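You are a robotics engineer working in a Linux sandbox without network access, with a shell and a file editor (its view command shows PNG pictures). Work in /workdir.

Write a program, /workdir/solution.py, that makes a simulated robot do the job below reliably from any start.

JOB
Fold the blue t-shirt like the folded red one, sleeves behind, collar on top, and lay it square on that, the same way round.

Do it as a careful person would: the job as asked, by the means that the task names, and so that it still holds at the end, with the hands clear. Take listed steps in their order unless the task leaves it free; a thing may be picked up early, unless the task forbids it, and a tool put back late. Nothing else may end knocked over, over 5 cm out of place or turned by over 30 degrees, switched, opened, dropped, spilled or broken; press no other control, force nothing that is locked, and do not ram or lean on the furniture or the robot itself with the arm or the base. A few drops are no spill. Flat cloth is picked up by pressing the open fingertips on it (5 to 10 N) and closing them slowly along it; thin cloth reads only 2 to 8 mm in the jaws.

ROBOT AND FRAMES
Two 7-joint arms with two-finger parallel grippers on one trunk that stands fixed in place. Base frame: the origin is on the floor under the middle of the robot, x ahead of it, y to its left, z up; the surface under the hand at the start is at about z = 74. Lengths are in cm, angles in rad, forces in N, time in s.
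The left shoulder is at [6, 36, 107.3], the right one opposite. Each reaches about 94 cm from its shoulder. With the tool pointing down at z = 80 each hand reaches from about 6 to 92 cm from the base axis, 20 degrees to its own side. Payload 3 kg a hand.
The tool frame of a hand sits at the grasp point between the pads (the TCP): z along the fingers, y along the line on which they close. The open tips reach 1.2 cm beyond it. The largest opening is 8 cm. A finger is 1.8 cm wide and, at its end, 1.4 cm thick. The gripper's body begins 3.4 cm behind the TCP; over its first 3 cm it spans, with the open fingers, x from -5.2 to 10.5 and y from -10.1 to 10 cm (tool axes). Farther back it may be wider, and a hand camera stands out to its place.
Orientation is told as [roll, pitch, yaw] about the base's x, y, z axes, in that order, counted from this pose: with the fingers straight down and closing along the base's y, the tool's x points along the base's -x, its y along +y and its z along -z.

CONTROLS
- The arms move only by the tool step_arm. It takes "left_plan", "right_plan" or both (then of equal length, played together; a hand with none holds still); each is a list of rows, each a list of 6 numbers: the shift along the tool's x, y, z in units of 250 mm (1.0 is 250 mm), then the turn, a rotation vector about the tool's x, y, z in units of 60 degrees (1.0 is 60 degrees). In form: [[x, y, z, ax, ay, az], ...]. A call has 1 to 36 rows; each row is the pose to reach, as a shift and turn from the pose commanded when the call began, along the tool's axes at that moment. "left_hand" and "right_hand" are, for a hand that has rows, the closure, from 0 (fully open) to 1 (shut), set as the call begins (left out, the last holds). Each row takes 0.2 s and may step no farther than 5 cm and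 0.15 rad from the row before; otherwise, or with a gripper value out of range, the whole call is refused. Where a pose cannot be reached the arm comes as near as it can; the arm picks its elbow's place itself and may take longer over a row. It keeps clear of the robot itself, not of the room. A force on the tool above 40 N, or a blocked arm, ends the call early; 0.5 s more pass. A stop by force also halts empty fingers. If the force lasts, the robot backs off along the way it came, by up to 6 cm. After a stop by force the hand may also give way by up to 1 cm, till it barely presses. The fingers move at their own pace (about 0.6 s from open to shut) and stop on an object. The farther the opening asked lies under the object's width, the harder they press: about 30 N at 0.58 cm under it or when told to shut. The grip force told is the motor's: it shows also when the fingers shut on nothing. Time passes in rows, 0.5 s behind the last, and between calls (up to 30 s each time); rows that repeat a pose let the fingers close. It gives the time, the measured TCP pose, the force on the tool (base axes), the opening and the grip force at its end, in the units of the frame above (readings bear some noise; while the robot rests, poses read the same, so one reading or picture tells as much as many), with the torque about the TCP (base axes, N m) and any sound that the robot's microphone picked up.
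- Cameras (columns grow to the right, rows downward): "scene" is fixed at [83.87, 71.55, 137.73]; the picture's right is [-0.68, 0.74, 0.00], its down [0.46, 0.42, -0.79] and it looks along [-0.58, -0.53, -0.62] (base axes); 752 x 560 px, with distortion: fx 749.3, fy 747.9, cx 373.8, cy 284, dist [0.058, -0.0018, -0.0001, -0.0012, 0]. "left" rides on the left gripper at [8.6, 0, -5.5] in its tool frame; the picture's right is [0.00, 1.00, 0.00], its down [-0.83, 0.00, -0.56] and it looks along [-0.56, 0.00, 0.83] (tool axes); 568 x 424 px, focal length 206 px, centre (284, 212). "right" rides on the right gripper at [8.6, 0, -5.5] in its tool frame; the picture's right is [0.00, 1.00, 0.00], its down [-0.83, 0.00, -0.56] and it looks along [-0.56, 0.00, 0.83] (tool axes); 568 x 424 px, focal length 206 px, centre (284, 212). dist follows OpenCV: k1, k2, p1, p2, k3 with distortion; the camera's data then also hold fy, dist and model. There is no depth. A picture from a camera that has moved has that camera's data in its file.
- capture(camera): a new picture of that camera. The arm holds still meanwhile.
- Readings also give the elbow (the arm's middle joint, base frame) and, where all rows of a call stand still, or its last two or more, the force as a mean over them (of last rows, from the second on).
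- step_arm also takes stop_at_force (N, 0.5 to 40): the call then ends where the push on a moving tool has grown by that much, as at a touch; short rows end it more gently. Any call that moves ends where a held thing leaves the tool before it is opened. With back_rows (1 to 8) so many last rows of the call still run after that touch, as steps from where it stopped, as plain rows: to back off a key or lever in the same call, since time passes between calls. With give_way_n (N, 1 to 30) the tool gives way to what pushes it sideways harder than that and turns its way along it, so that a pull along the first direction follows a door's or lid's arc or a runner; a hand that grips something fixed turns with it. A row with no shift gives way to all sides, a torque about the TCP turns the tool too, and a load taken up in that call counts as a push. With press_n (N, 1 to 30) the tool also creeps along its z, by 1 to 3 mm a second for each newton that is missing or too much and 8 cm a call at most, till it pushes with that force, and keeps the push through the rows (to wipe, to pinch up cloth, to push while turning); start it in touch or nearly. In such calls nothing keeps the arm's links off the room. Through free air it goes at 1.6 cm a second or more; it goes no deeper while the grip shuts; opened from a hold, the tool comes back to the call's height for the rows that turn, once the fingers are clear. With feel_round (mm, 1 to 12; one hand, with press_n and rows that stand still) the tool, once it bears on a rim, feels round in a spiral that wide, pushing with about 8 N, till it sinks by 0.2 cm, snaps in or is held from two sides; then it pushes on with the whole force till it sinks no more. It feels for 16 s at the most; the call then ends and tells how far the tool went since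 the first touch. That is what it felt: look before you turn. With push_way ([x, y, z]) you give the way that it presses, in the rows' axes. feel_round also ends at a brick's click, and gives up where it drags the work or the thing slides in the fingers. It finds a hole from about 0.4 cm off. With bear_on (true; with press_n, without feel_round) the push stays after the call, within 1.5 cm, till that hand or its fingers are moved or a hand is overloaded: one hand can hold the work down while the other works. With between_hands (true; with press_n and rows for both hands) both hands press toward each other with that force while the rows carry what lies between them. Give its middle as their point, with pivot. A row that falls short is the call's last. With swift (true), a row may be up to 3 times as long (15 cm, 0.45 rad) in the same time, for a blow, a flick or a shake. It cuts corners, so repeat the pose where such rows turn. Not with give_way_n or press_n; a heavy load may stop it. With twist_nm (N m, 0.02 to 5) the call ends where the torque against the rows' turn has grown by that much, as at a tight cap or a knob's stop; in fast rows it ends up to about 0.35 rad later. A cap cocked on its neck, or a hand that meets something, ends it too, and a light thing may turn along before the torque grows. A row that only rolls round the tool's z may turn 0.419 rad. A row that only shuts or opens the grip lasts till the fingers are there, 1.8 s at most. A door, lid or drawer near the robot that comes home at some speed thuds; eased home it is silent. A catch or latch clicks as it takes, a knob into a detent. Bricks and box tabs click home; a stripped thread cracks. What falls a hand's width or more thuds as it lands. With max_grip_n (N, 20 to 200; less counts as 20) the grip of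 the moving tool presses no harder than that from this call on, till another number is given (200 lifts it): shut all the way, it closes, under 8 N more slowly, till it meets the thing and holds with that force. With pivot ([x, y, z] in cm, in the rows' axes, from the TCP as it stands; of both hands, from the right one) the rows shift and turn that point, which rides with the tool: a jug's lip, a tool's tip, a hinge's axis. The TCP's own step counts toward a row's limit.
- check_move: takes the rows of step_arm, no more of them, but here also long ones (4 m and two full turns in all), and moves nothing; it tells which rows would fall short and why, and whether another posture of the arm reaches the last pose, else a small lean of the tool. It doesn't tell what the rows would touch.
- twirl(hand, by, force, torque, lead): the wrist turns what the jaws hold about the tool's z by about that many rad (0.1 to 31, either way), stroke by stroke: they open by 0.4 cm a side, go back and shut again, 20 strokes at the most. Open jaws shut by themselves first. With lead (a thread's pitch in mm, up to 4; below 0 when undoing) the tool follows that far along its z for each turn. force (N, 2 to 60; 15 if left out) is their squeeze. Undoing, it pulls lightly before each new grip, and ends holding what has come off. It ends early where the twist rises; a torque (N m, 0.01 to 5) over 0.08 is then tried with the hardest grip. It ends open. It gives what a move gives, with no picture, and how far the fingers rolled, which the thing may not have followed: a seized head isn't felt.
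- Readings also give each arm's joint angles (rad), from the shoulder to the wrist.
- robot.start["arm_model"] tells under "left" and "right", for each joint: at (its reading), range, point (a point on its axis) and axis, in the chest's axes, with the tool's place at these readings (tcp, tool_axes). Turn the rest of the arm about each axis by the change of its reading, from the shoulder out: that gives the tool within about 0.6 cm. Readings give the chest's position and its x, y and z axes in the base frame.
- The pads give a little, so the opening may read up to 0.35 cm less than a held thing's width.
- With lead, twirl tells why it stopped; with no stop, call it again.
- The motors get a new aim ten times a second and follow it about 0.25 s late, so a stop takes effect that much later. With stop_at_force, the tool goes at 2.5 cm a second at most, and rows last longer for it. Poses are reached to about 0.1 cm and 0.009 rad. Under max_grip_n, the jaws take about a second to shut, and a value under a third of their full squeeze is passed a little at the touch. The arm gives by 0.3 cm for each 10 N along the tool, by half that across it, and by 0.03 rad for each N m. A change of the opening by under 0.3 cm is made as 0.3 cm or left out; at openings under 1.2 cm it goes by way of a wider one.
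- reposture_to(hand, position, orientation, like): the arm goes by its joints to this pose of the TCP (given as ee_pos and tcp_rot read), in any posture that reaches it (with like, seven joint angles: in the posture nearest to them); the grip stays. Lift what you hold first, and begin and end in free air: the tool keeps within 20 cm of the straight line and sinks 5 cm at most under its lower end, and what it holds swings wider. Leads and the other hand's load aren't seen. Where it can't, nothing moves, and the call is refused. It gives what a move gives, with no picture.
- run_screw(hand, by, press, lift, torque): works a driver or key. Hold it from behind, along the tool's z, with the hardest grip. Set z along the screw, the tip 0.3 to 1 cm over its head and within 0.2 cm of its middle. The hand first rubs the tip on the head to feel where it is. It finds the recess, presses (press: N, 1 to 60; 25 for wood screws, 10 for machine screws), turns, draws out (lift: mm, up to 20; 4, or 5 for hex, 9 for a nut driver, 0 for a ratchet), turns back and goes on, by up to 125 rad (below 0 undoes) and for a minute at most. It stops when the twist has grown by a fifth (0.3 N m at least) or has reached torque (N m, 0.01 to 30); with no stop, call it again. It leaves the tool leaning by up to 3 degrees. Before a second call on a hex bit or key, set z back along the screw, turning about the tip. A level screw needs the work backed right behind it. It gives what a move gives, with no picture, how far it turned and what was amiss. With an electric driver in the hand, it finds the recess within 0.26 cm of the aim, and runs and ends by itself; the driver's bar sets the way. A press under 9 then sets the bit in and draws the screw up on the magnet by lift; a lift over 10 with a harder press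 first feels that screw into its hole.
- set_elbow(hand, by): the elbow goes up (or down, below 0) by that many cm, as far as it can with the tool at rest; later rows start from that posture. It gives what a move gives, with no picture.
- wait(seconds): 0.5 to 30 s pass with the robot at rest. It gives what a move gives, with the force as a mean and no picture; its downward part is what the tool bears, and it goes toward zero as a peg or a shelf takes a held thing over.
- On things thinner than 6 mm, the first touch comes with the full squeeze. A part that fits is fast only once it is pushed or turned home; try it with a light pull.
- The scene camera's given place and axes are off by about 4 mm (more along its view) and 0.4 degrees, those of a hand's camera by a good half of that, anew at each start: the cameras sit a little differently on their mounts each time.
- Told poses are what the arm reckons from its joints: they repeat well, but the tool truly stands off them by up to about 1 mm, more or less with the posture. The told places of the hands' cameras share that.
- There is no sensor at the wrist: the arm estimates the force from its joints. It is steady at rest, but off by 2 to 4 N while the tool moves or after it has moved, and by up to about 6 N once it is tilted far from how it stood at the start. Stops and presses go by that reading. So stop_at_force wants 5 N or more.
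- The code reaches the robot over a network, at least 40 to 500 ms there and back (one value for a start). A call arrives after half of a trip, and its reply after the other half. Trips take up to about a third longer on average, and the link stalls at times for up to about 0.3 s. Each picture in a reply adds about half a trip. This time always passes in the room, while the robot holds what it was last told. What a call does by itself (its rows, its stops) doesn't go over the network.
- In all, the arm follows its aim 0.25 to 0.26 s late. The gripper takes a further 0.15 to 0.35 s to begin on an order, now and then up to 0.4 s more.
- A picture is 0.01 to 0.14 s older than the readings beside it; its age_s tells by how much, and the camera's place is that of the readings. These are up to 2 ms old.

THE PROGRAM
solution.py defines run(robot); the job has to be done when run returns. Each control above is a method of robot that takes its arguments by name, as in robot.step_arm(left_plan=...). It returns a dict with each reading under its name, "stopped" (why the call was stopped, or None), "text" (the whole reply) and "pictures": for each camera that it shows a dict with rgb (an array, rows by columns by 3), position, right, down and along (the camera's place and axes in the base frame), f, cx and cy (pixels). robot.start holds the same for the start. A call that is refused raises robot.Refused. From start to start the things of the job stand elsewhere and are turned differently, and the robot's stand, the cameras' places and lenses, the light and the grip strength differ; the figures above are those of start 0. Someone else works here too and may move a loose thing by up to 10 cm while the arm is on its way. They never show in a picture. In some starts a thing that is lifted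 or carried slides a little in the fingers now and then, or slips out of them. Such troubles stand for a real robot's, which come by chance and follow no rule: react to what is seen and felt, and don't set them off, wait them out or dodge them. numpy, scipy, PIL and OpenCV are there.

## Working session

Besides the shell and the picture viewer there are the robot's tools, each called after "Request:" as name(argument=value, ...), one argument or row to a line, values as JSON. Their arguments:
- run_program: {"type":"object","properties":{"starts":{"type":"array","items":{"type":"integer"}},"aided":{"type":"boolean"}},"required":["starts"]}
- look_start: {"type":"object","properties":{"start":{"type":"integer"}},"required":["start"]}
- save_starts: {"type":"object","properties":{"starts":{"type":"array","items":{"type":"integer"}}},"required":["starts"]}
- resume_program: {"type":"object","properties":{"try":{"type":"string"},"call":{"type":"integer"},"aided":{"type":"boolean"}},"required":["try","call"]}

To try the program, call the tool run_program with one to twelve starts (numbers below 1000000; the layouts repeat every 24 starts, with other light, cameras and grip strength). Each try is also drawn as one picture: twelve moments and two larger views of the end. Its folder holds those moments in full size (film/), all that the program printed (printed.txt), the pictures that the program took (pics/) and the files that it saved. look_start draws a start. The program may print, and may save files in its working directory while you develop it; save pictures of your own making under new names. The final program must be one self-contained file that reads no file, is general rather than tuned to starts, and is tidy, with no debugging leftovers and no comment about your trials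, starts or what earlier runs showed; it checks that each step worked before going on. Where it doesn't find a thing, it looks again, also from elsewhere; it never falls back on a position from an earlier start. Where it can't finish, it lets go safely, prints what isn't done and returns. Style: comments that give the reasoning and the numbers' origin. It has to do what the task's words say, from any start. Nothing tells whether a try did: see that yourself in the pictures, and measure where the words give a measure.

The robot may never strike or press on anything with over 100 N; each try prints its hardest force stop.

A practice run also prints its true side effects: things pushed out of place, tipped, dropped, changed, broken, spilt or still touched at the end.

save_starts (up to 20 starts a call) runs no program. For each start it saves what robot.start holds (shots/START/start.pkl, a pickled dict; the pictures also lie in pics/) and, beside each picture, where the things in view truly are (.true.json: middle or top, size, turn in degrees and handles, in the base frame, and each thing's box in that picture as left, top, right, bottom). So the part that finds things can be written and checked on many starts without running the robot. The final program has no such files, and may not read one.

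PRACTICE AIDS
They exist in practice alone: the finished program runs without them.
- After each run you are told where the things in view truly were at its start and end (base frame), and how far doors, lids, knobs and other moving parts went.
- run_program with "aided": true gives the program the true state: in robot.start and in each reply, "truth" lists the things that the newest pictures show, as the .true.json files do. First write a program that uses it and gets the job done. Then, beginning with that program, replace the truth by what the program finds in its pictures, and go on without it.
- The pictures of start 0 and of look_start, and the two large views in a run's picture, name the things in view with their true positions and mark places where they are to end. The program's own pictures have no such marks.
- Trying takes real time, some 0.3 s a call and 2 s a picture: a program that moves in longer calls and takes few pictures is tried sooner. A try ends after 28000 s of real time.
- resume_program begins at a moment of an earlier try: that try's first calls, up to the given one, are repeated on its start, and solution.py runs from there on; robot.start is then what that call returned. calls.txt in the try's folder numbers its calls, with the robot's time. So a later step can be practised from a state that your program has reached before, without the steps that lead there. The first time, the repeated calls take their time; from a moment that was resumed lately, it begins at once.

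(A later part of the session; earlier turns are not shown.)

View /tmp/a.png

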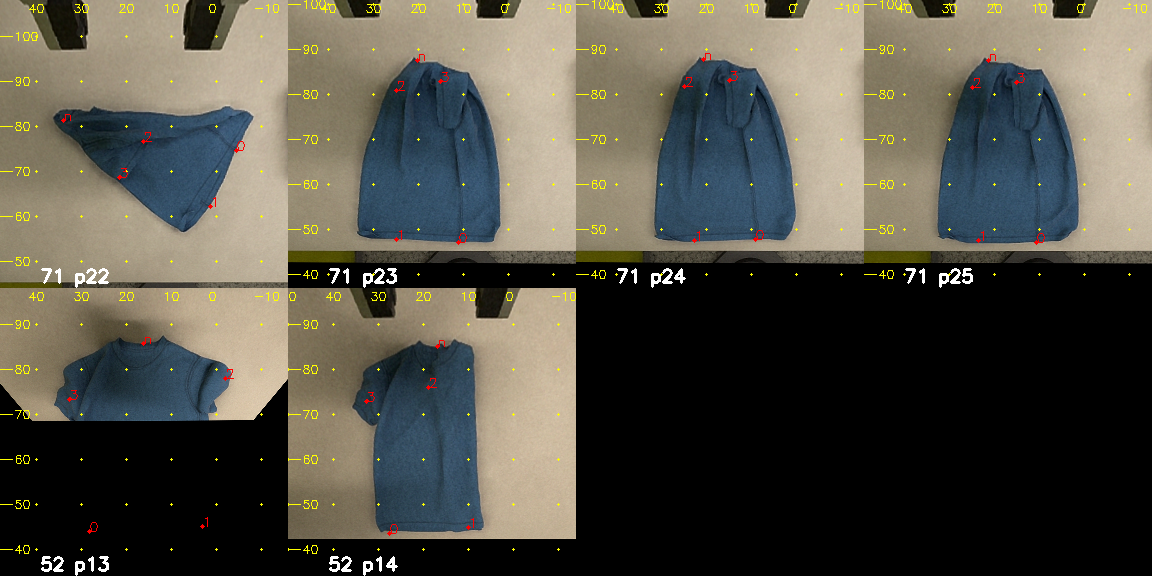

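```bash
cd /workdir && wc -l src/*.py && cat src/1_arms.py
```

```text
  263 src/1_arms.py
  304 src/2_eyes.py
  535 src/3_job.py
 1102 total
"""Fold the blue t-shirt like the red one and lay it square on the pile.

1. Spread: lift the heap by the lobe that sticks out, take the end that hangs lowest with the
   other hand, and lay the shirt out between both hands until it lies flat and face up.
2. Fold: pinch it along each side, lift till side and sleeve hang, and lay it down on them.
3. Stack: pinch the strip across its middle, so that the lower half hangs behind the upper one,
   and lay both on the pile with the collar on top.

The shirt is looked at after every step, and a step that went wrong is done again.
Lengths are in cm and in the base frame, angles in rad unless they go through rad().
"""
from contextlib import suppress

import cv2
import numpy as np
from scipy.ndimage import binary_fill_holes
from scipy.spatial.transform import Rotation

rad, norm = np.radians, np.linalg.norm

# ---------------------------------------------------------------------------- plane geometry


def unit(v):
    return np.asarray(v, float) / max(norm(v), 1e-9)


def heading(v):
    return float(np.arctan2(v[1], v[0]))


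def way(angle):
    return np.array([np.cos(angle), np.sin(angle)])


def across(v):
    """The direction to the left of v."""
    return np.array([-v[1], v[0]])


def wrap(angle, near=0.0, period=2 * np.pi):
    return (angle - near + period / 2) % period - period / 2 + near


def turned(points, angle):
    c, s = np.cos(angle), np.sin(angle)
    return np.asarray(points) @ np.array([[c, s], [-s, c]])


# -------------------------------------------------------------------------------------- arms

HANDS = ("left", "right")
SIDE = {"left": 1.0, "right": -1.0}
OTHER = {"left": "right", "right": "left"}
# From the robot's data: shoulders, table height, tool axes at zero angles, the hand camera's
# place, the corners of the gripper's body (wide along y, the camera's housing along x) and its tips.
SHOULDER = {"left": np.array([6.0, 36.0, 107.3]), "right": np.array([6.0, -36.0, 107.3])}
TABLE = 74.0
DOWN = np.diag([-1.0, 1.0, -1.0])
CAMERA = np.array([8.6, 0.0, -5.5])
BODY = np.array([[x, side * y, -3.4] for side in (1, -1)
                 for x, y in ((3, 10.1), (-3, 10.1), (3, 6), (-3, 6), (10.5, 2), (-5.2, 3))] + [[0, 0, 0.6]])


class Setback(Exception):
    """A step did not work; the hands let go and the shirt is looked at anew."""


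def pose(xy, z, yaw, lean=(0.0, 0.0)):
    """A hand's pose. lean is the way that the fingertips swing out, as long as their angle."""
    return np.array([xy[0], xy[1], z, yaw, lean[0], lean[1]], float)


def shifted(p, xy=(0.0, 0.0), z=0.0):
    return p + [xy[0], xy[1], z, 0, 0, 0]


def axes(p):
    """The tool's axes as columns."""
    return (Rotation.from_rotvec([p[5], -p[4], 0]) * Rotation.from_rotvec([0, 0, p[3]])).as_matrix() @ DOWN


def outward(hand, xy):
    return unit(np.asarray(xy[:2]) - SHOULDER[hand][:2])


def wrist(hand, p):
    """The wrist's centre seen from the shoulder: 20.7 behind the TCP and 8.8 aside (arm model)."""
    z = axes(p)[:, 2]
    flange = p[:3] - 20.7 * z - SHOULDER[hand]
    return flange - 8.8 * unit(flange - (flange @ z) * z)


def reaches(hand, p, margin=0.0):
    """The elbow's range lets the wrist come 71 from the shoulder; a little is kept in hand."""
    return norm(wrist(hand, p)) < 70.3 - margin


def within_reach(hand, p):
    """The pose, leaning outward (or, close by, inward) as far as it takes to reach it."""
    q, step = p.copy(), pose((0, 0), 0, 0, rad(1) * outward(hand, p))
    while not reaches(hand, q) and norm(wrist(hand, q + step)) < norm(wrist(hand, q)) - 0.02:
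        q += step
    # The elbow's limit is at 23.5. Under 31 a raised arm swings its elbow aside, the left one into the wall.
    nearest = np.interp(p[2], [TABLE + 3, TABLE + 10], [23.5, 31 if hand == "left" else 23.5])
    while norm(wrist(hand, q)) < nearest and norm(q[4:]) < rad(72):
        q -= step
    return q


def free_yaw(hand, xy, yaw):
    """The nearest yaw that the last joint allows: 164 degrees either way from 45 degrees inward."""
    middle = heading(outward(hand, xy)) - SIDE[hand] * rad(45)
    return float(np.clip(yaw, middle - rad(150), middle + rad(150)))


def elbow_up(hand, p):
    """Joint angles near the posture with the elbow on top, which stays clear of the table."""
    w = wrist(hand, p)
    upper, fore, span = 32.66, 39.28, np.clip(norm(w), 22.0, 71.0)  # link lengths, arm model
    # 0.467 and 0.255 are the angles by which the elbow's offsets skew the two links.
    bend = np.pi + 0.467 - np.arccos((upper ** 2 + fore ** 2 - span ** 2) / (2 * upper * fore))
    dip = np.arccos(w[2] / norm(w)) - np.arccos((upper ** 2 + span ** 2 - fore ** 2) / (2 * upper * span)) - 0.255
    swing = heading(w)
    return [float(q) for q in (-SIDE[hand] * swing, dip, 0.0, bend, 0.0,
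                               np.pi - dip - bend - p[4:] @ way(swing), SIDE[hand] * (p[3] - swing))]


def camera_pose(hand, centre, distance, yaw):
    """The pose from which the hand's camera sees centre in the part that the fingers leave free.

    That part lies about 18 degrees ahead of the fingers' direction. Leaning back by as much
    looks straight down; the hand leans forward only as far as reach demands.
    """
    for lean in range(-18, 50, 2):
        p, slant = pose(centre, TABLE, yaw, rad(lean) * way(yaw)), rad(lean + 18)
        eye = np.r_[np.asarray(centre) - distance * np.sin(slant) * way(yaw), TABLE + distance * np.cos(slant)]
        p[:3] = eye - axes(p) @ CAMERA
        if reaches(hand, p, 1.3):
            break
    return p


class Arms:
    """Moves the hands by poses in the base frame and keeps their bodies off what lies below."""

    def __init__(self, robot):
        self.robot, self.last = robot, robot.wait(seconds=0.5)
        self.ground = lambda points: np.full(len(points), TABLE)
        self.berth = {hand: SHOULDER[hand][:2] + (36, 0) for hand in HANDS}
        self.at = {hand: pose((0, 0), 0, 0) for hand in HANDS}
        self.read_poses(HANDS)

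    def read_poses(self, hands):
        for hand in hands:
            turn = Rotation.from_euler("xyz", self.last[hand + "_tcp_rot"]).as_matrix()
            lean = np.arccos(np.clip(turn[2, 2], -1, 1)) * unit(-turn[:2, 2])
            upright = Rotation.from_rotvec([lean[1], -lean[0], 0]).as_matrix().T @ turn
            yaw = wrap(heading(upright[:, 0]), self.at[hand][3])
            self.at[hand] = np.array([*self.last[hand + "_ee_pos"], yaw, *lean])

    def holds(self, hand):
        """Cloth reads 2 mm or more in the shut jaws, nothing reads 0."""
        return 0.1 < self.last[hand + "_width"] < 2.5

    def headroom(self, p):
        body = p[:3] + BODY @ axes(p).T
        return (body[:, 2] - self.ground(body[:, :2])).min()

    def feasible(self, hand, p):
        p = within_reach(hand, p)
        return shifted(p, z=max(0.0, 0.6 - self.headroom(p)))

    def leg(self, hand, a, goal):
        """The way from pose a to the goal, as a function of the share gone."""
        if norm(goal[:3] - a[:3]) < 2.5:  # a short step, as in a pinch, keeps the height that is asked
            return lambda t: within_reach(hand, a + (goal - a) * t)
        b, off = self.feasible(hand, goal), a - self.feasible(hand, a)
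        return lambda t: self.feasible(hand, a + (b - a) * t) + (1 - t) * off

    def rows(self, ways, speed):
        """Cuts the hands' ways into equally many rows of 0.2 s, within the limits of a row."""
        most_shift, most_turn = (14.9, 0.43) if speed > 24 else (4.95, 0.14)
        rows = {hand: [self.at[hand]] for hand in ways}
        for goals in zip(*ways.values()):
            legs = {hand: self.leg(hand, rows[hand][-1], goal) for hand, goal in zip(ways, goals)}
            count = max(max(norm(step[:3]) / (0.2 * speed), 1.03 * norm(step[3:]) / most_turn)
                        for step in (leg(1) - leg(0) for leg in legs.values()))
            count = max(1, int(np.ceil(count - 1e-6)))
            for n in range(count, count + 20):
                cut = {hand: [leg(t) for t in np.linspace(0, 1, n + 1)] for hand, leg in legs.items()}
                if all(Rotation.from_matrix(axes(p).T @ axes(q)).magnitude() < most_turn + 0.005
                       and norm(q[:3] - p[:3]) < most_shift for poses in cut.values() for p, q in zip(poses, poses[1:])):
                    break
            for hand in ways:
                rows[hand] += cut[hand][1:]
        return {hand: r[1:] for hand, r in rows.items()}

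    def go(self, *stations, speed=22.0, opening=None, rest=0, **options):
        """Goes through the stations, each a dict of poses by hand. True if a touch ended it.

        speed is in cm/s (above 24 the rows are swift); opening is set as the move begins.
        """
        hands = list(stations[0])
        rows = self.rows({hand: [station[hand] for station in stations] for hand in hands}, speed)
        rows = {hand: r + [r[-1]] * rest for hand, r in rows.items()}
        if speed > 24:
            options["swift"] = True
        if opening is not None:
            options.update({hand + "_hand": 1.0 - opening / 8.0 for hand in hands})
        for first in range(0, len(rows[hands[0]]), 36):
            plans = {}
            for hand in hands:
                back, origin = axes(self.at[hand]).T, self.at[hand][:3]
                plans[hand + "_plan"] = [
                    [*map(float, back @ (p[:3] - origin) / 25.0),
                     *map(float, Rotation.from_matrix(back @ axes(p)).as_rotvec() / rad(60))]
                    for p in rows[hand][first:first + 36]]
            try:
                self.last = self.robot.step_arm(**plans, **options)
            except self.robot.Refused as refusal:
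                raise Setback(f"a move was refused: {refusal}")
            for hand in hands:
                self.at[hand] = rows[hand][first:first + 36][-1].copy()
            miss = max(norm(self.at[hand][:3] - self.last[hand + "_ee_pos"]) for hand in hands)
            why, pressed = self.last["stopped"], "press_n" in options
            if why or pressed or miss > 1.0:
                self.read_poses(hands)
            if why and "as was asked" in why:
                return True
            if why or (miss > 2.0 and not pressed):
                raise Setback(why or "an arm fell short")
        return False

    def repose(self, hand, p):
        """Goes by the joints, into the posture with the elbow on top. False if that is refused."""
        try:
            self.last = self.robot.reposture_to(
                hand=hand, position=p[:3].tolist(), like=elbow_up(hand, p),
                orientation=Rotation.from_matrix(axes(p) @ DOWN).as_euler("xyz").tolist())
        except self.robot.Refused:
            return False
        self.at[hand] = p
        if self.last["stopped"] or norm(p[:3] - self.last[hand + "_ee_pos"]) > 1.0:
            self.read_poses([hand])
            raise Setback(self.last["stopped"] or "an arm fell short")
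        return True

    def fly(self, hand, p):
        """A move of an empty hand through free air."""
        p = self.feasible(hand, p)
        there = norm(p[:3] - self.at[hand][:3]) < 0.5 and norm(p[3:] - self.at[hand][3:]) < 0.02
        if not there and not self.repose(hand, p):
            self.go({hand: p})

    def now(self, hands, xy=(0.0, 0.0), z=0.0):
        """A station: the hands' present poses, shifted."""
        return {hand: shifted(self.at[hand], xy, z) for hand in hands}

    def park(self, hand):
        """In front of its own shoulder, as at the start: out of the other hand's way and view."""
        self.fly(hand, pose(self.berth[hand], 106, 0))
```

```bash
cd /workdir && cat src/2_eyes.py
```

```text
# ------------------------------------------------------------------------------------ seeing

# Pictures are redrawn as a map of the table: 4 cells per cm, far side up, left side left.
CELLS = 4.0
MAP, X_FAR, Y_LEFT = (440, 720), 120.0, 100.0
FREE_ROWS = 0.62  # the fingers show in the rest of a hand's picture


def to_xy(cells):
    cells = np.asarray(cells, float)
    return np.stack([X_FAR - cells[..., 1] / CELLS, Y_LEFT - cells[..., 0] / CELLS], -1)


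def to_cell(xy):
    xy = np.asarray(xy, float)
    return np.stack([Y_LEFT - xy[..., 1], X_FAR - xy[..., 0]], -1) * CELLS


GRID = to_xy(np.stack(np.meshgrid(np.arange(MAP[1]), np.arange(MAP[0])), -1))


def project(picture, points):
    d = points - picture["position"]
    depth = np.maximum(d @ picture["along"], 1e-3)
    x, y = d @ picture["right"] / depth, d @ picture["down"] / depth
    if "dist" in picture:
        k1, k2, p1, p2, k3 = picture["dist"]
        r2 = np.minimum(x * x + y * y, 4.0)
        g = 1 + k1 * r2 + k2 * r2 ** 2 + k3 * r2 ** 3
        x, y = x * g + 2 * p1 * x * y + p2 * (r2 + 2 * x * x), y * g + p1 * (r2 + 2 * y * y) + 2 * p2 * x * y
    return np.stack([picture["f"] * x + picture["cx"], picture.get("fy", picture["f"]) * y + picture["cy"]], -1)


def plan_view(picture, z, grid=GRID):
    """The colours at the grid's points at height z, and which of them the picture shows."""
    pixels = np.clip(project(picture, np.dstack([grid, np.full(grid.shape[:2], z)])), -9, 9999).astype(np.float32)
    rows, columns = picture["rgb"].shape[:2]
    seen = (pixels >= 1).all(-1) & (pixels[..., 0] < columns - 2) & (pixels[..., 1] < FREE_ROWS * rows)
    return cv2.remap(np.asarray(picture["rgb"], np.float32), pixels, None, cv2.INTER_LINEAR), seen


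def disc(radius):
    n = 2 * int(round(radius * CELLS)) + 1
    return cv2.getStructuringElement(cv2.MORPH_ELLIPSE, (n, n))


def opened(mask, radius):
    return cv2.morphologyEx(mask.astype(np.uint8), cv2.MORPH_OPEN, disc(radius)) > 0


def grown(mask, radius):
    return cv2.dilate(mask.astype(np.uint8), disc(radius)) > 0


def area(mask):
    return mask.sum() / CELLS ** 2


def distance_to(mask):
    return cv2.distanceTransform((~mask).astype(np.uint8), cv2.DIST_L2, 5) / CELLS


def largest(mask):
    n, labels, stats, _ = cv2.connectedComponentsWithStats(mask.astype(np.uint8))
    return labels == 1 + np.argmax(stats[1:, 4]) if n > 1 else np.zeros(mask.shape, bool)


def blue_mask(picture, z):
    """Colours are told by ratios, which hold under any light but in the deepest creases."""
    rgb, seen = plan_view(picture, z)
    r, g, b = cv2.GaussianBlur(rgb, (0, 0), 0.8).transpose(2, 0, 1)
    return binary_fill_holes(largest(opened(((b - r) / (b + r + 10) > 0.13) & (b > g) & seen, 0.3)))


def red_mask(picture, z):
    rgb, seen = plan_view(picture, z)
    r, g, b = cv2.GaussianBlur(rgb, (0, 0), 0.8).transpose(2, 0, 1)
    return largest(opened((r > 1.75 * g + 5) & (r > 1.75 * b + 5) & seen, 0.5))


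def wholly_seen(mask, picture, z):
    return mask.any() and plan_view(picture, z)[1][grown(mask, 0.5)].all()


def table_bounds(picture):
    """x of the near edge and y of the wall on the left: the longest steps in the plan view."""
    rgb, seen = plan_view(picture, TABLE)
    xs, ys = GRID[:, 0, 0], GRID[0, :, 1]
    rgb = cv2.GaussianBlur(rgb, (0, 0), 1.0)
    light = np.where(seen, np.log(rgb.sum(2) + 10), np.nan)
    step = (light[:-4] - light[4:])[:, abs(ys - 15) < 20]  # the top is lighter than the floor
    edge = xs[2:-2][np.argmax(np.median(np.nan_to_num(step), 1) * (np.isfinite(step).mean(1) > 0.9))]
    band = (xs > edge + 8) & (xs < edge + 35)
    colour, seen = np.log(rgb[band] + 5), seen[band]
    step = norm(colour[:, :-6] - colour[:, 6:], axis=2) * (seen[:, :-6] & seen[:, 6:])
    return edge, ys[3:-3][np.argmax(np.percentile(step, 35, axis=0) * (ys[3:-3] > 45))]


def lobes(mask):
    """Where parts stick out of a heap, the boldest first: (root, direction outward) for each.

    A disc of 3.5 cm radius fits into the heap's bulk but not into a sleeve or a corner.
    """
    off, middle = distance_to(opened(mask, 3.5)), GRID[mask].mean(0)
    count, labels = cv2.connectedComponents((mask & (off > 0.3)).astype(np.uint8))
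    found = []
    for label in range(1, count):
        part, root = GRID[labels == label], GRID[(labels == label) & (off < 0.75)]
        if len(root):
            found.append((len(part) * norm(part.mean(0) - middle) ** 2, root.mean(0)))
    return [(root, unit(root - middle)) for _, root in sorted(found, key=lambda lobe: -lobe[0])]


def resample(corners, step):
    """Points at even steps round a polygon, and the edge that each lies on."""
    ring = np.vstack([corners, corners[:1]])
    run = np.r_[0, np.cumsum(norm(np.diff(ring, axis=0), axis=1))]
    at = np.arange(step / 2, run[-1], step)
    return np.stack([np.interp(at, run, ring[:, k]) for k in (0, 1)], -1), np.searchsorted(run, at) - 1


def normals(ring, span):
    t = np.roll(ring, -span, 0) - np.roll(ring, span, 0)
    turning = np.sign(cv2.contourArea(ring.astype(np.float32), True))
    return turning * np.stack([t[:, 1], -t[:, 0]], -1) / np.maximum(norm(t, axis=1), 1e-9)[:, None]


def outline(mask):
    rings, _ = cv2.findContours(mask.astype(np.uint8), cv2.RETR_EXTERNAL, cv2.CHAIN_APPROX_NONE)
    return resample(to_xy(max(rings, key=len)[:, 0]), 0.5)[0]


def find_hem(picture, mask, z):
    """The hem's corners and the way from it into the cloth, or None if it doesn't lie free.

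    The hem is a straight stretch of the outline, about 30 long, that shows a dark seam 1 to 2
    inside it or ends in two right angles. Either will do: a blurred picture hides the seam.
    A stretch on the left needs more: that is where a side lies when the left hand held a sleeve.
    """
    ring = outline(mask)
    count, facing = len(ring), normals(ring, 4)
    smooth = np.mean([np.roll(ring, k, 0) for k in range(-2, 3)], axis=0)
    light = np.log(plan_view(picture, z, smooth - np.arange(0.2, 2.7, 0.2)[:, None, None] * facing)[0].sum(2) + 10)
    light = np.mean([np.roll(light, k, 1) for k in range(-5, 6)], axis=0)
    seam = np.clip((np.minimum(light[:-6], light[6:]) - light[3:-3]).max(0) / 0.06, 0, 1)  # 6 % darker
    bend = -(np.roll(normals(ring, 3), 4, 0) * np.roll(normals(ring, 3), -4, 0)).sum(1)
    corners = np.nonzero((bend == np.max([np.roll(bend, k) for k in range(-5, 6)], axis=0)) & (bend > -0.65))[0]
    best, hem = 1.95, None  # a straight edge alone scores 1.2
    for i in corners:
        for j in corners:
            steps, length, along = (j - i) % count, norm(ring[j] - ring[i]), unit(ring[j] - ring[i])
            if 24 < length < 34 and 0.5 * steps < 1.35 * length:
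                inner, beyond = np.arange(i + 4, i + steps - 3) % count, np.arange(6, 26)
                square = min((way_out * facing[(end + way_out * beyond) % count] @ along > 0.94).mean()
                             for end, way_out in ((i, -1), (j, 1)))
                score = (1.2 * (abs(facing[inner] @ along) < 0.26).mean() + 1.2 * seam[inner].mean() + square
                         - 0.05 * abs(length - 29.5) - 0.4 * max(facing[inner, 1].mean(), 0))
                if score > best:
                    best, hem = score, (ring[i], ring[j], -unit(facing[inner].mean(0)))
    return hem


# The flat shirt's left half, as measured in a plan view: the edge that begins at each corner,
# the corner's distance s down from the collar's tips and v from the middle line.
HALF = [("collar", 1.4, 0.0), ("collar", 0.0, 4.8), ("shoulder", 1.0, 6.0), ("shoulder", 4.3, 13.0),
        ("sleeve", 10.7, 23.8), ("sleeve", 18.4, 19.2), ("side", 17.5, 15.6), ("hem", 42.5, 15.5), ("hem", 42.5, 0.0)]
LENGTH, HALF_WIDTH = HALF[-2][1:]
CORNERS = np.array([(-s, v) for _, s, v in HALF] + [(-s, -v) for _, s, v in HALF[-2:0:-1]])
PATTERN, _edge = resample(CORNERS, 1.0)
PATTERN_PART = np.array([name for name, _, _ in HALF[:-1] + HALF[-2::-1]])[_edge]
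PATTERN_NORMALS = normals(PATTERN, 1)


class Shirt:
    """The flat shirt's pattern, fitted to those stretches of the mask's outline that match it."""

    def __init__(self, mask, origin, angle):
        self.mask, self.ring = mask, outline(mask)
        facing = normals(self.ring, 3)
        for gate in (3.0, 2.0, 1.5, 1.0, 1.0, 0.8, 0.8):
            p, n = origin + turned(PATTERN, angle), turned(PATTERN_NORMALS, angle)
            gap = norm(p[:, None] - self.ring, axis=2) + 9 * (n @ facing.T < 0.87)  # within 30 degrees
            self.hit = gap.min(1) < gate
            q, p, n = self.ring[gap.argmin(1)][self.hit], p[self.hit], n[self.hit]
            if len(p) < 8:
                break
            lever = p - p.mean(0)
            slopes = np.c_[n, (lever[:, 0] * n[:, 1] - lever[:, 1] * n[:, 0]) / 15]
            step = np.linalg.solve(slopes.T @ slopes + 0.3 * np.eye(3), slopes.T @ ((q - p) * n).sum(1))
            origin, angle = p.mean(0) + step[:2] + turned(origin - p.mean(0), step[2] / 15), angle + step[2] / 15
        self.place(origin, angle)
        body = np.zeros(MAP, np.uint8)
        cv2.fillPoly(body, [np.round(to_cell(origin + turned(CORNERS, angle))).astype(np.int32)], 1)
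        self.stray = area(mask & ~grown(body, 1.0))

    @classmethod
    def find(cls, mask):
        """Pairs of like-facing outline and pattern points vote for a place at every turn."""
        ring, guesses = outline(mask), []
        facing, middle = normals(ring, 3), PATTERN.mean(0)
        for angle in rad(np.arange(0, 360, 6)):
            i, j = np.nonzero(turned(PATTERN_NORMALS, angle) @ facing.T > 0.97)
            votes, xs, ys = np.histogram2d(*(ring[j] - turned(PATTERN[i] - middle, angle)).T,
                                           bins=[c + np.arange(-40, 41) for c in ring.mean(0)])
            votes = cv2.GaussianBlur(votes, (0, 0), 1.0)
            a, b = np.unravel_index(votes.argmax(), votes.shape)
            guesses.append((votes.max(), np.array([xs[a], ys[b]]) + 0.5 - turned(middle, angle), angle))
        fits = [cls(mask, origin, angle) for _, origin, angle in sorted(guesses, key=lambda g: -g[0])[:16]]
        return max(fits, key=lambda fit: fit.hit.sum() - 0.1 * fit.stray)

    def place(self, origin, angle):
        self.origin, self.angle, self.up, self.left = origin, wrap(angle), way(angle), across(way(angle))

    def centre_strip(self):
        """Once both sides are folded under, the middle line is taken from the two long edges."""
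        for _ in range(2):
            slope, offset = np.polyfit(np.arange(8, 37), (self.edge(1, 8, 36) - self.edge(-1, 8, 36)) / 2, 1)
            self.place(self.at(self.tips()[:, 0].mean(), offset), self.angle - np.arctan(slope))

    def at(self, s, v):
        return self.origin - s * self.up + v * self.left

    def own(self, xy):
        d = np.asarray(xy) - self.origin
        return np.stack([-d @ self.up, d @ self.left], -1)

    def shows(self, part, side=0, below=0.0):
        """The share of that part's edge which the outline follows."""
        return self.hit[(PATTERN_PART == part) & (PATTERN[:, 1] * side >= 0) & (-PATTERN[:, 0] >= below)].mean()

    def hem_corner(self, side):
        return self.extreme(self.at(LENGTH, side * HALF_WIDTH), side * self.left - self.up)

    def tips(self):
        """(s, v) of the collar's two tips: the outline's highest points either side of the neck."""
        s, v = self.own(self.ring).T
        return np.array([[s[i], v[i]] for i in (np.argmin(s + 99 * (abs(side * v - 5) > 2.5)) for side in (1, -1))])

    def is_flat(self):
        """Body, shoulders and collar lie open; the sleeves may be tucked under, where they go anyway."""
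        return (self.shows("hem") > 0.7 and self.stray < 15 and abs(self.tips()[:, 0]).max() < 2.3
                and all(self.shows("side", side) > 0.6 and self.edge(side, 6, 16).min() > 11.5 for side in (1, -1)))

    def extreme(self, near, direction, within=4.0):
        """The outline's point that lies farthest that way, of those around near."""
        distance = norm(self.ring - near, axis=1)
        points = self.ring[distance < max(within, distance.min() + 1)]
        return points[np.argmax(points @ direction)]

    def edge(self, side, first, last):
        """How far the outline lies from the middle line, at each cm of s from first to last."""
        s, v = self.own(self.ring).T
        return np.array([np.max(side * v[abs(s - at) < 0.6], initial=0.0) for at in np.arange(first, last + 0.1)])


FRONT = 0.045  # neckline() gives 0.055 to 0.11 on the shirt's front and 0.035 at most on its back


def neckline(picture, top, up, z, radius):
    """How clearly the front's deep neckline shows below top, the point between the collar's tips.

    Its seam is a dark arc that dips about 7 below the tips; its radius is 5.9 on the flat shirt and
    5.3 on the folded one. The measure is the share by which the best such arc is darker than the
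    cloth 0.6 to either side of it.
    """
    t, r = rad(np.arange(-70, 71, 5)), radius + np.array([[-0.6], [0.0], [0.6]])
    arc = -(r * np.cos(t) - radius)[..., None] * up + ((r - 0.15) * np.sin(t))[..., None] * across(up)
    best = 0.0
    for depth in np.arange(5.2, 8.5, 0.2):
        for aside in np.arange(-1.8, 1.9, 0.3):
            light = np.log(plan_view(picture, z, top - depth * up + aside * across(up) + arc)[0].sum(2) + 10)
            best = max(best, np.clip((light[0] + light[2]) / 2 - light[1], -0.15, 0.15).mean())
    return best


class Pile:
    """The red shirt: middle, direction of its collar, size, and the height of its top."""

    top = TABLE + 4.2  # two folded shirts

    def __init__(self, mask):
        points = GRID[mask]
        middle, (a, b), angle = cv2.minAreaRect(points.astype(np.float32))
        angle = rad(angle) + (np.pi / 2 if b > a else 0)
        along = (points - middle) @ way(angle)
        # The fold fills its end of the rectangle; collar and sloping shoulders leave gaps.
        if (along > along.max() - 1.3).sum() > (along < along.min() + 1.3).sum():
            angle += np.pi
        self.angle = wrap(angle)
        self.up, self.left = way(angle), across(way(angle))
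        # The mask misses the shaded, rounded rim and the collar's thin tips.
        self.middle = np.array(middle) + 0.4 * self.up
        self.length, self.width = max(a, b) + 1.7, min(a, b) + 1.4

    def distance(self, xy):
        """From the pile's rim, with 0.7 allowed for the shirt beneath, which lies a little askew."""
        d = abs(turned(np.asarray(xy) - self.middle, -self.angle)) - [self.length / 2 + 0.7, self.width / 2 + 0.7]
        return norm(np.maximum(d, 0), axis=-1)

    def corners(self):
        return self.middle + turned([(a * self.length / 2, b * self.width / 2) for a in (1, -1) for b in (1, -1)],
                                    self.angle)
```

```bash
cd /workdir && sed -n 1,420p src/3_job.py
```

```text
# ----------------------------------------------------------------------------------- the job

FLAT, HEAP = TABLE + 0.5, TABLE + 1.5  # heights at which the cloth's outline is seen
TOUCH = TABLE + 1.9                    # TCP height with the tips (1.2 beyond it) on two layers
WIDEST = 47.0                          # the shirt's diagonal (50.5) less what two pinches take up
SPAN = 4.3                             # hands side by side stand this far from the strip's middle
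INSET = 0.9                            # side folds lie this far inside the pile's edge: they loosen in the air


def side_by_side(middle, up, half_span, z):
    """Both hands close together across the strip, closing along it.

    Their bodies are 10 thick, so they lean apart by 22 degrees, the cameras on the outside.
    """
    left = across(up)
    return {hand: pose(middle + SIDE[hand] * half_span * left, z, heading(up) - SIDE[hand] * np.pi / 2,
                       -SIDE[hand] * rad(22) * left) for hand in HANDS}


class Job:
    def __init__(self, robot):
        self.robot, self.arms = robot, Arms(robot)
        self.edge = self.wall = self.pile = self.hem = None
        self.near = self.picture = None  # where the shirt is looked for first; the newest picture
        self.lays = self.misses = 0      # lays since the last shaking out; pinches that caught nothing
        self.by_hem = False              # whether the last lay was by the hem

    # ---- looking

    def look(self, hand, centre, distance, yaw=0.0):
        if not self.arms.holds(OTHER[hand]):
            self.arms.park(OTHER[hand])
        self.arms.fly(hand, camera_pose(hand, centre, distance, yaw))
        self.picture = self.robot.capture(camera=hand)["pictures"][hand]
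        return self.picture

    def search(self, name, colour_mask, z, views):
        """Tries the views, then others all over the table, till one shows the whole thing."""
        views = list(views) + [("left", (58, 20), 54), ("right", (58, -25), 54), ("left", (66, 38), 50)]
        for _ in range(7):
            if not views:
                break
            hand, centre, distance = views.pop(0)
            picture = self.look(hand, centre, distance)
            mask = colour_mask(picture, z)
            if area(mask) > 60:
                if wholly_seen(mask, picture, z):
                    return mask
                middle = GRID[mask].mean(0)
                views.insert(0, ("left" if middle[1] > -8 else "right", middle, min(distance + 8, 54)))
        raise Setback(f"the {name} shirt was not found")

    def find_pile(self, near):
        """A later look counts only if it shows the same size, so that nothing covers the pile."""
        pile = Pile(self.search("red", red_mask, Pile.top - 0.6, [("right", near, 34)]))
        if self.pile is None or min(pile.length - self.pile.length, pile.width - self.pile.width) > -1.5:
            self.pile = pile
        self.arms.ground = lambda xy: np.where(self.pile.distance(xy) < 1, Pile.top, TABLE)

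    def find_shirt(self, near, distance=46, z=FLAT):
        return self.search("blue", blue_mask, z, [("left" if near[1] > -8 else "right", near, distance)])

    def survey(self):
        """Finds table, pile and shirt, and picks the place for folding."""
        picture = self.look("left", (54, 20), 54)
        self.edge, self.wall = table_bounds(picture)
        red, blue = red_mask(picture, Pile.top), blue_mask(picture, HEAP)
        self.find_pile(GRID[red].mean(0) if area(red) > 30 else (58, -25))
        # Both hands work well along y = 17 with the hem at x = 44.5. The shirt moves left to keep
        # its sleeve (24) or at least its body off the pile, and nearer by as much, for reach.
        rim = self.pile.corners()[:, 1].max()
        y = min(max(17, min(rim + 26, 27), rim + 16.5), self.wall - 37.5)
        self.hem = np.array([max(self.edge + 3, 44.5 - max(y - 17, 0)), y])
        self.arms.berth["left"][1] = max(36, y + 19)
        self.near = GRID[blue].mean(0) if area(blue) > 30 else self.hem + (19, 0)

    # ---- pinching and letting go

    def pinch_pose(self, hand, xy, closing, width, yaw=None, swings=(0, 15, -15, 30, -30), z=TOUCH):
        """The most upright pose that reaches xy with fingers and body clear, or None.

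        The hand leans across its closing line first, which keeps both tips on the cloth.
        """
        out = outward(hand, xy)
        for swing in swings:
            line = turned(closing, rad(swing))
            first = wrap(heading(line) - np.pi / 2, heading(out) if yaw is None else yaw, np.pi)
            tips = xy + np.outer([-1, 1], line) * (width / 2 + 0.7)
            if tips[:, 0].min() < self.edge + 1.5 or (z < Pile.top and self.pile.distance(tips).min() < 1.0):
                continue
            for turn in (first, first - np.pi, first + np.pi):
                for tip in (0, 8, 16):
                    for lean in range(0, 44, 2):
                        p = pose(xy, z, turn, rad(lean) * np.sign(way(turn) @ out) * way(turn)
                                 + rad(tip) * np.sign(line @ out) * line)
                        if reaches(hand, p, 0.5):
                            break
                    if (reaches(hand, p, 0.5) and free_yaw(hand, xy, turn) == turn and self.arms.headroom(p) > 0.8
                            and (p[:3] + BODY @ axes(p).T)[:, 1].max() < self.wall - 2):
                        return p
        return None

    def hover(self, poses):
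        """Brings the hands over their places. The nearer of two passes under the other's forearm,
        so it stops short and low, and comes in on a straight line with the pinch's first move."""
        first, *others = sorted(poses, key=lambda hand: -poses[hand][0])
        if not self.arms.holds(OTHER[first]):
            self.arms.park(OTHER[first])
        self.arms.fly(first, shifted(poses[first], z=11))
        for hand in others:
            self.arms.fly(hand, shifted(poses[hand], (0, np.clip(SIDE[hand] * 30 - poses[hand][1], -13, 13)), 8))

    def pinch(self, poses, width, slides=None, press=6):
        """Presses the open tips on the cloth with 6 N and closes them along it.

        With a slide of half the opening one finger stands still and the other gathers the cloth.
        """
        arms, slides = self.arms, slides or {hand: np.zeros(2) for hand in poses}
        arms.go({hand: shifted(p, z=5) for hand, p in poses.items()}, poses, opening=width, speed=15)
        arms.go(arms.now(poses), rest=7, press_n=press)
        arms.go(*[{hand: shifted(arms.at[hand], share * slides[hand]) for hand in poses} for share in (0.3, 0.8, 1)],
                opening=0, rest=2)
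        self.check_hold(poses)

    def check_hold(self, hands):
        for hand in hands:
            if not self.arms.holds(hand):
                raise Setback(f"the {hand} hand has no cloth in it")

    def let_go(self, backs, width=4.0):
        """Opens and draws back along the cloth before rising, so that the pinched pleat falls flat."""
        self.arms.go(*[{hand: shifted(self.arms.at[hand], share * back, z) for hand, back in backs.items()}
                       for share, z in ((0, 0), (0, 0), (0.5, 0), (1, 0), (1.3, 3), (1.3, 7), (1.3, 11))],
                     opening=width)

    def set_down(self):
        """After a setback: takes what still hangs from the hands to the free part of the table."""
        arms = self.arms
        hands = [hand for hand in HANDS if arms.holds(hand) and arms.at[hand][2] > TABLE + 9]
        self.clear_hands(hand for hand in HANDS if hand not in hands)
        if hands:
            x, y, z = np.mean([arms.at[hand][:3] for hand in hands], axis=0)
            shift, rise = self.hem + (14, 0) - (x, y), max(TABLE + 42 - z, 0)
            try:
                arms.go(arms.now(hands, (max(shift[0], 0), 0), rise), arms.now(hands, shift, rise),
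                        arms.now(hands, shift + (12, 0), TABLE + 8 - z))
            except Setback as setback:
                print("The shirt could not be set down gently:", setback)
            self.clear_hands(hands)

    def clear_hands(self, hands=HANDS):
        """Opens and parks the hands; the nearer one first and sideways, from under the other's forearm."""
        arms = self.arms
        for hand in sorted(hands, key=lambda hand: arms.at[hand][0]):
            for _ in range(2):  # a blocked arm gets free by way of its elbow
                try:
                    arms.go(arms.now([hand]), opening=5, rest=3)
                    rise, aside = max(0.0, 86 - arms.at[hand][2]), np.clip(arms.berth[hand][1] - arms.at[hand][1], -10, 10)
                    arms.go(arms.now([hand], z=rise / 2), arms.now([hand], (0, aside), rise))
                    arms.park(hand)
                    break
                except Setback as setback:
                    print(f"The {hand} hand was held up on its way out: {setback}")
                    with suppress(Setback):
                        arms.repose(hand, shifted(arms.at[hand], (0, -SIDE[hand] * 2), 3))

    # ---- spreading

    def hang(self, x, y, height, yaws):
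        """Lifts the cloth between both hands and draws it taut; returns their span."""
        arms = self.arms
        span = max(norm(arms.at["left"][:2] - arms.at["right"][:2]) - 3, 24)

        def station(x, span):
            return {hand: pose((x, y + SIDE[hand] * span / 2), TABLE + height, yaws[hand]) for hand in HANDS}

        # The hands part as they rise, since one may begin under the other's forearm.
        middle = station(57, span)
        arms.go({hand: shifted(p, 0.35 * (middle[hand] - p), 12) for hand, p in arms.now(HANDS).items()}, middle)
        # Straight moves leave the upper arm swung to where the hand came from, and then the
        # elbow backs into the wall. At x = 57 the upper arm stands upright and is set straight.
        arms.repose("left", arms.at["left"])
        arms.go(station(x, span))
        arms.go(station(x, max(span, WIDEST)), stop_at_force=5)
        self.check_hold(HANDS)
        return arms.at["left"][1] - arms.at["right"][1] - 1.5

    def sweep(self, y, span, yaws, path, speed):
        """Carries the taut edge along a path of (x, height, forward lean in degrees)."""
        self.arms.go(*[{hand: pose((x, y + SIDE[hand] * span / 2), TABLE + z, yaws[hand], (rad(lean), 0))
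                        for hand in HANDS} for x, z, lean in path], speed=speed)
        self.check_hold(HANDS)

    def lay_away(self, yaws):
        """The hanging end lands near the robot and the held edge is drawn away over it, past the pile."""
        x, y = max(self.edge, self.hem[0] - 4.5), self.hem[1]
        span = self.hang(x + 4, y, 38, yaws)
        y = max(y, min(self.pile.corners()[:, 1].max() + 4 + span / 2, self.wall - 15 - span / 2))
        self.sweep(y, span, yaws, [(x + 3, 33, 0), (x + 9, 28, 0), (x + 20, 18, 0), (x + 32, 7, 0), (x + 36, 3, 0)], 22)
        self.let_go({hand: np.array([1.0, 0.0]) for hand in HANDS})

    def lay_toward(self, yaws):
        """Held by the hem: a swing throws the collar out, and the rest is drawn flat from there."""
        x, y = self.hem
        span, far = self.hang(max(x + 6.5, 46), y, 48, yaws), min(x + LENGTH, 86)
        self.sweep(y, span, yaws, [(far, 45, 0), (far - 10.5, 30, 0), (x + 17.5, 18, 0), (x + 7.5, 7, 10),
                                   (x + 3.5, 3, 15)], 70)
        self.sweep(y, span, yaws, [(x + 1.5, 2.6, 15)], 22)
        self.let_go({hand: np.array([-1.0, 0.0]) for hand in HANDS})
        self.by_hem = True

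    def take_two(self, corners, inwards):
        """Pinches two corners; returns the yaws with which they hang untwisted, or None."""
        turn = wrap(np.pi / 2 - heading(corners["left"] - corners["right"]))
        poses = {hand: self.pinch_pose(hand, corners[hand] + 1.3 * inwards[hand], inwards[hand], 4.0,
                                       -SIDE[hand] * rad(60) - turn) for hand in HANDS}
        # Far to the left, the right hand would crowd the left elbow into the wall.
        if abs(turn) > rad(110) or corners["right"][1] > self.wall - 28 or any(p is None for p in poses.values()):
            return None
        self.hover(poses)
        self.pinch(poses, 4.0, {hand: 1.5 * inwards[hand] for hand in HANDS})
        return {hand: free_yaw(hand, self.hem + (25, SIDE[hand] * 15), poses[hand][3] + turn) for hand in HANDS}

    def lay_by_hem(self, left, right, up):
        """Takes the hem's two corners, each with the hand of that name. False if they are out of reach."""
        along = unit(left - right)
        yaws = self.take_two({"left": left, "right": right}, {hand: unit(up - SIDE[hand] * along) for hand in HANDS})
        if yaws:
            self.lay_toward(yaws)
        return bool(yaws)

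    def lay_by_corners(self, mask, left, right):
        """Takes two corners of the outline and lays the shirt away. False if they are out of reach."""
        points, corners = GRID[mask], {"left": left, "right": right}
        yaws = norm(left - right) > 24 and self.take_two(
            corners, {hand: unit(points[norm(points - c, axis=1) < 5].mean(0) - c) for hand, c in corners.items()})
        if yaws:
            self.lay_away(yaws)
        return bool(yaws)

    def lay_further(self, mask, after_hem):
        """The next lay for a shirt that is spread but not yet flat. False if none can be made."""
        def outermost(*directions):
            return [GRID[mask][np.argmax(GRID[mask] @ direction)] for direction in directions]

        # A hem that curls keeps its curl when it is pinched again; hung from the sleeves it falls straight.
        if after_hem and self.lay_by_corners(mask, *outermost((0.7, 1), (0.7, -1))):
            return True
        hem = find_hem(self.picture, mask, FLAT) if area(mask) > 620 else None  # the open shirt covers 1400
        xs, ys = GRID[mask].T
        if not hem and area(mask) > 850 and 26 < np.ptp(ys[abs(xs - xs.min() - 7) < 0.5]) < 36:
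            hem = (*outermost((-1, 0.8), (-1, -0.8)), way(0))  # as broad as the hem, with a corner turned in
        if hem:
            (right, left), up = sorted(hem[:2], key=lambda corner: corner @ (0.5, 1)), hem[2]
            along = unit(left - right)
            # A lay by the hem that turns the shirt over leaves the hem turned up; the sleeves are better then.
            if along @ across(up) > 0 and self.lay_by_hem(left, right, up):
                return True
            if (self.lay_by_corners(mask, *outermost(0.7 * up + along, 0.7 * up - along))
                    or self.lay_by_hem(left, right, up) or self.lay_by_hem(right, left, up)):
                return True
        # Held by a sleeve and the opposite hem corner, the shirt comes to lie as a triangle. Its apex
        # and the end farther from it are both sleeves, or the two corners of one side.
        left, apex, right = outermost((0.3, 1), (-1, 0), (0.3, -1))
        return self.lay_by_corners(mask, *((apex, right) if 2 * apex[1] - left[1] - right[1] > 14 else (left, apex)))

    def trail_line(self):
        """Where the hanging end is to land, and the heading from the left hand's last place to there."""
        shoulder = SHOULDER["left"][:2]
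        for line in rad(np.arange(-32, -17)):  # straight toward the shoulder, passing the pile with 11 to spare
            if self.pile.distance(shoulder + np.outer(np.arange(40, 85, 2), way(line))).min() > 11:
                return shoulder + 74 * way(line), line
        return self.hem + (11, -10), rad(-125)  # the pile is in the way: from in front of it to the far left

    def trailed_tip(self, end, line):
        """A place 2 inside the far end of the shirt that the left hand trails."""
        picture = self.look("right", end, 40, heading(outward("right", end)))
        points = GRID[blue_mask(picture, FLAT)]
        if len(points) < 60 * CELLS ** 2:
            raise Setback("the trailed shirt was not seen")
        tip = points[np.argmax(points @ way(line - rad(25)))]
        return tip + 2 * unit(points[norm(points - tip, axis=1) < 5].mean(0) - tip)

    def lay_by_ends(self, places):
        """The left hand shakes the shirt out and trails it; the right one takes the far end."""
        arms, swings = self.arms, (0, 20, -20, 40, -40, 60, -60, 90)
        choices = [(self.pinch_pose("left", xy, out, 4.4, swings=swings, z=TOUCH + 0.8), out) for xy, out in places]
        choices = [choice for choice in choices if choice[0] is not None]
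        if not choices:
            raise Setback("no part of the shirt can be pinched")
        p, out = choices[self.misses % len(choices)]
        self.misses += 1
        self.hover({"left": p})
        self.pinch({"left": p}, 4.4)
        self.lays = self.misses = 0
        end, line = self.trail_line()
        # Of the two like yaws, the one with the camera's housing out of the right hand's way.
        yaw = free_yaw("left", end - 18 * way(line), wrap(p[3] + line - rad(60) - heading(out), line, np.pi))

        def trail(*path):
            return [{"left": pose(end + r * way(line), TABLE + z, yaw)} for r, z in path]

        arms.go(arms.now(["left"], z=16), *trail((-4, 54)))
        arms.go(*trail((-4, 44), (-4, 56), (-4, 44), (-4, 56)), speed=62, rest=3)
        arms.go(*trail((0, 48), (10, 47), (6, 40), (-10, 24), (-26, 13)), speed=20)
        self.check_hold(["left"])
        # By a corner the shirt trails 30 or more. A shorter bundle must not come near the table's edge.
        if norm(self.trailed_tip(end, line) - arms.at["left"][:2]) < 25:
            raise Setback("the shirt hangs by its middle")
        arms.go(*trail((-37, 11)), speed=20)
        for _ in range(4):
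            self.check_hold(["left"])
            p = self.pinch_pose("right", self.trailed_tip(end, line), way(line), 4.4, swings=swings, z=TOUCH + 0.5)
            if p is not None:
                break
            arms.go(arms.now(["left"], z=9))  # this draws the far end nearer
        else:
            raise Setback("the shirt's end is out of reach")
        self.hover({"right": p})
        self.pinch({"right": p}, 4.4)
        self.lay_away({"left": rad(-50), "right": rad(30)})

    def fetch(self, mask):
        """Takes a shirt that lies on the pile straight up, so as not to drag the pile, and to the table."""
        arms, points = self.arms, GRID[mask]
        inner = GRID[opened(mask, 3.0) & (self.pile.distance(GRID) == 0)]
        if not len(inner):
            return False
        xy = inner[np.argmin(norm(inner - points.mean(0), axis=1))]
        p = self.pinch_pose("right", xy, self.pile.up, 5.0, swings=(0, 45, -45, 90), z=Pile.top + 3.5)
        if p is None:
            return False
        self.hover({"right": p})
        self.pinch({"right": p}, 5.0)
        arms.go(arms.now(["right"], z=32), speed=14)
        arms.go(*[{"right": pose(self.hem + (x, -4), TABLE + z, p[3])} for x, z in ((22, 40), (14, 7))])
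        self.let_go({"right": np.zeros(2)})
        self.find_pile(self.pile.middle)
        return True

    def face_up(self, shirt):
        top = shirt.at(*shirt.tips().mean(0))
        picture = self.look("left" if top[1] > -8 else "right", top - 4 * shirt.up, 28)
        return neckline(picture, top, shirt.up, FLAT + 0.3, 5.9) > FRONT

    def in_place(self, shirt):
        """Near enough to the place for folding, with the far shoulder in the left hand's reach."""
        off = shirt.at(LENGTH, 0) - self.hem
        return (abs(off[0]) < 4 and abs(off[1]) < 5 and abs(shirt.angle) < rad(10)
                and reaches("left", pose(shirt.at(7, -13), TOUCH + 2, 0, (rad(40), 0))))

    def spread(self):
        """Returns the shirt once it lies flat and face up at the place for folding.

        Whichever corner the left hand takes first, one of that side stays in it from lay to lay.
        With the wearer's right side in the left hand the shirt thus ends face up.
        """
        for _ in range(12):
            mask = self.find_shirt(self.near)
            self.near, self.lays = self.hem + (19, 0), self.lays + 1
            if (self.pile.distance(GRID[mask]) == 0).mean() > 0.3 and self.fetch(mask):
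                continue
            shirt, places, hopeful = Shirt.find(mask), [], self.lays <= 6 and area(mask) > 500
            after_hem, self.by_hem = self.by_hem, False
            if shirt.is_flat():
                side = 1 if self.face_up(shirt) else -1
                if side == 1 and self.in_place(shirt):
                    return shirt
                if hopeful and self.lay_by_hem(shirt.hem_corner(side), shirt.hem_corner(-side), shirt.up):
                    continue
                out, corner = side * shirt.left, unit(side * shirt.left - shirt.up)
                places = [(shirt.extreme(shirt.at(13, 0) + 20 * out, out, 6) - 2 * out, out),
                          (shirt.hem_corner(side) - 2 * corner, corner)]
            elif hopeful and self.lay_further(mask, after_hem):
                continue
            if not places:
                mask = self.find_shirt(GRID[mask].mean(0), 36, HEAP)
            self.lay_by_ends(places + [(root + across(out), turned(out, rad(8))) for root, out in lobes(mask)])
        raise Setback("the shirt did not come to lie flat")

    # ---- folding

    def fold_under(self, shirt, side, line):
        """Pinches along the line, lifts till side and sleeve hang, and lays the body out over them."""
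        arms, out, width = self.arms, side * shirt.left, 3.8
        # Both hands lean forward: that lifts the left forearm and draws the right wrist from under it.
        poses = {"left": pose(shirt.at(7, side * line), TOUCH, shirt.angle, rad(17) * shirt.up),
                 "right": pose(shirt.at(38.5, side * line), TOUCH, shirt.angle, rad(19) * shirt.up)}
        self.hover(poses)
        self.pinch(poses, width, {hand: -out * (width / 2 - 0.2) for hand in HANDS})
        held = arms.now(HANDS)

        def path(*points):
            """Points are (outward, height, lean inward in degrees); 0.3 apart keeps the fold taut."""
            return [{hand: pose(p[:2] + v * out + SIDE[hand] * 0.3 * shirt.up, TABLE + z, p[3], p[4:] - rad(lean) * out)
                     for hand, p in held.items()} for v, z, lean in points]

        arms.go(*path((-2.5, 6, 0), (-7, 11.5, 0), (-13, 16.5, 0)), speed=14, rest=2)
        self.check_hold(HANDS)
        arms.go(*path((-12, 14, 0), (-8, 9, 3), (-3.5, 4.8, 8), (0.5, 3.2, 14)), speed=14, rest=1)
        arms.go(*path(*[(0.5, 3.2, 14)] * 3, (2.5, 3.2, 14), (4.5, 4, 14), (5.5, 10, 5)), opening=width, speed=14)
        return Shirt(self.find_shirt(shirt.at(22, 0), 42), shirt.origin, shirt.angle)

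    def fold(self, shirt):
        """Folds both sides behind and returns the strip."""
        line = self.pile.width / 2 - INSET
        shirt = self.fold_under(shirt, -1, line)
        first = shirt.edge(-1, 6, 40)
        if abs(first - line).max() > 2.5 or shirt.shows("side", 1) < 0.5:
            raise Setback("the first side did not fold under cleanly")
        shirt = self.fold_under(shirt, 1, line + np.clip(line - first.mean(), -0.6, 0.6))
        shirt.centre_strip()
        if (max(abs(shirt.edge(side, 6, 39) - line).max() for side in (1, -1)) > 2.0
                or abs(shirt.own(shirt.ring)[:, 0].max() - LENGTH) > 3.0):
            raise Setback("the strip is not straight and even")
        return shirt

    # ---- stacking
```

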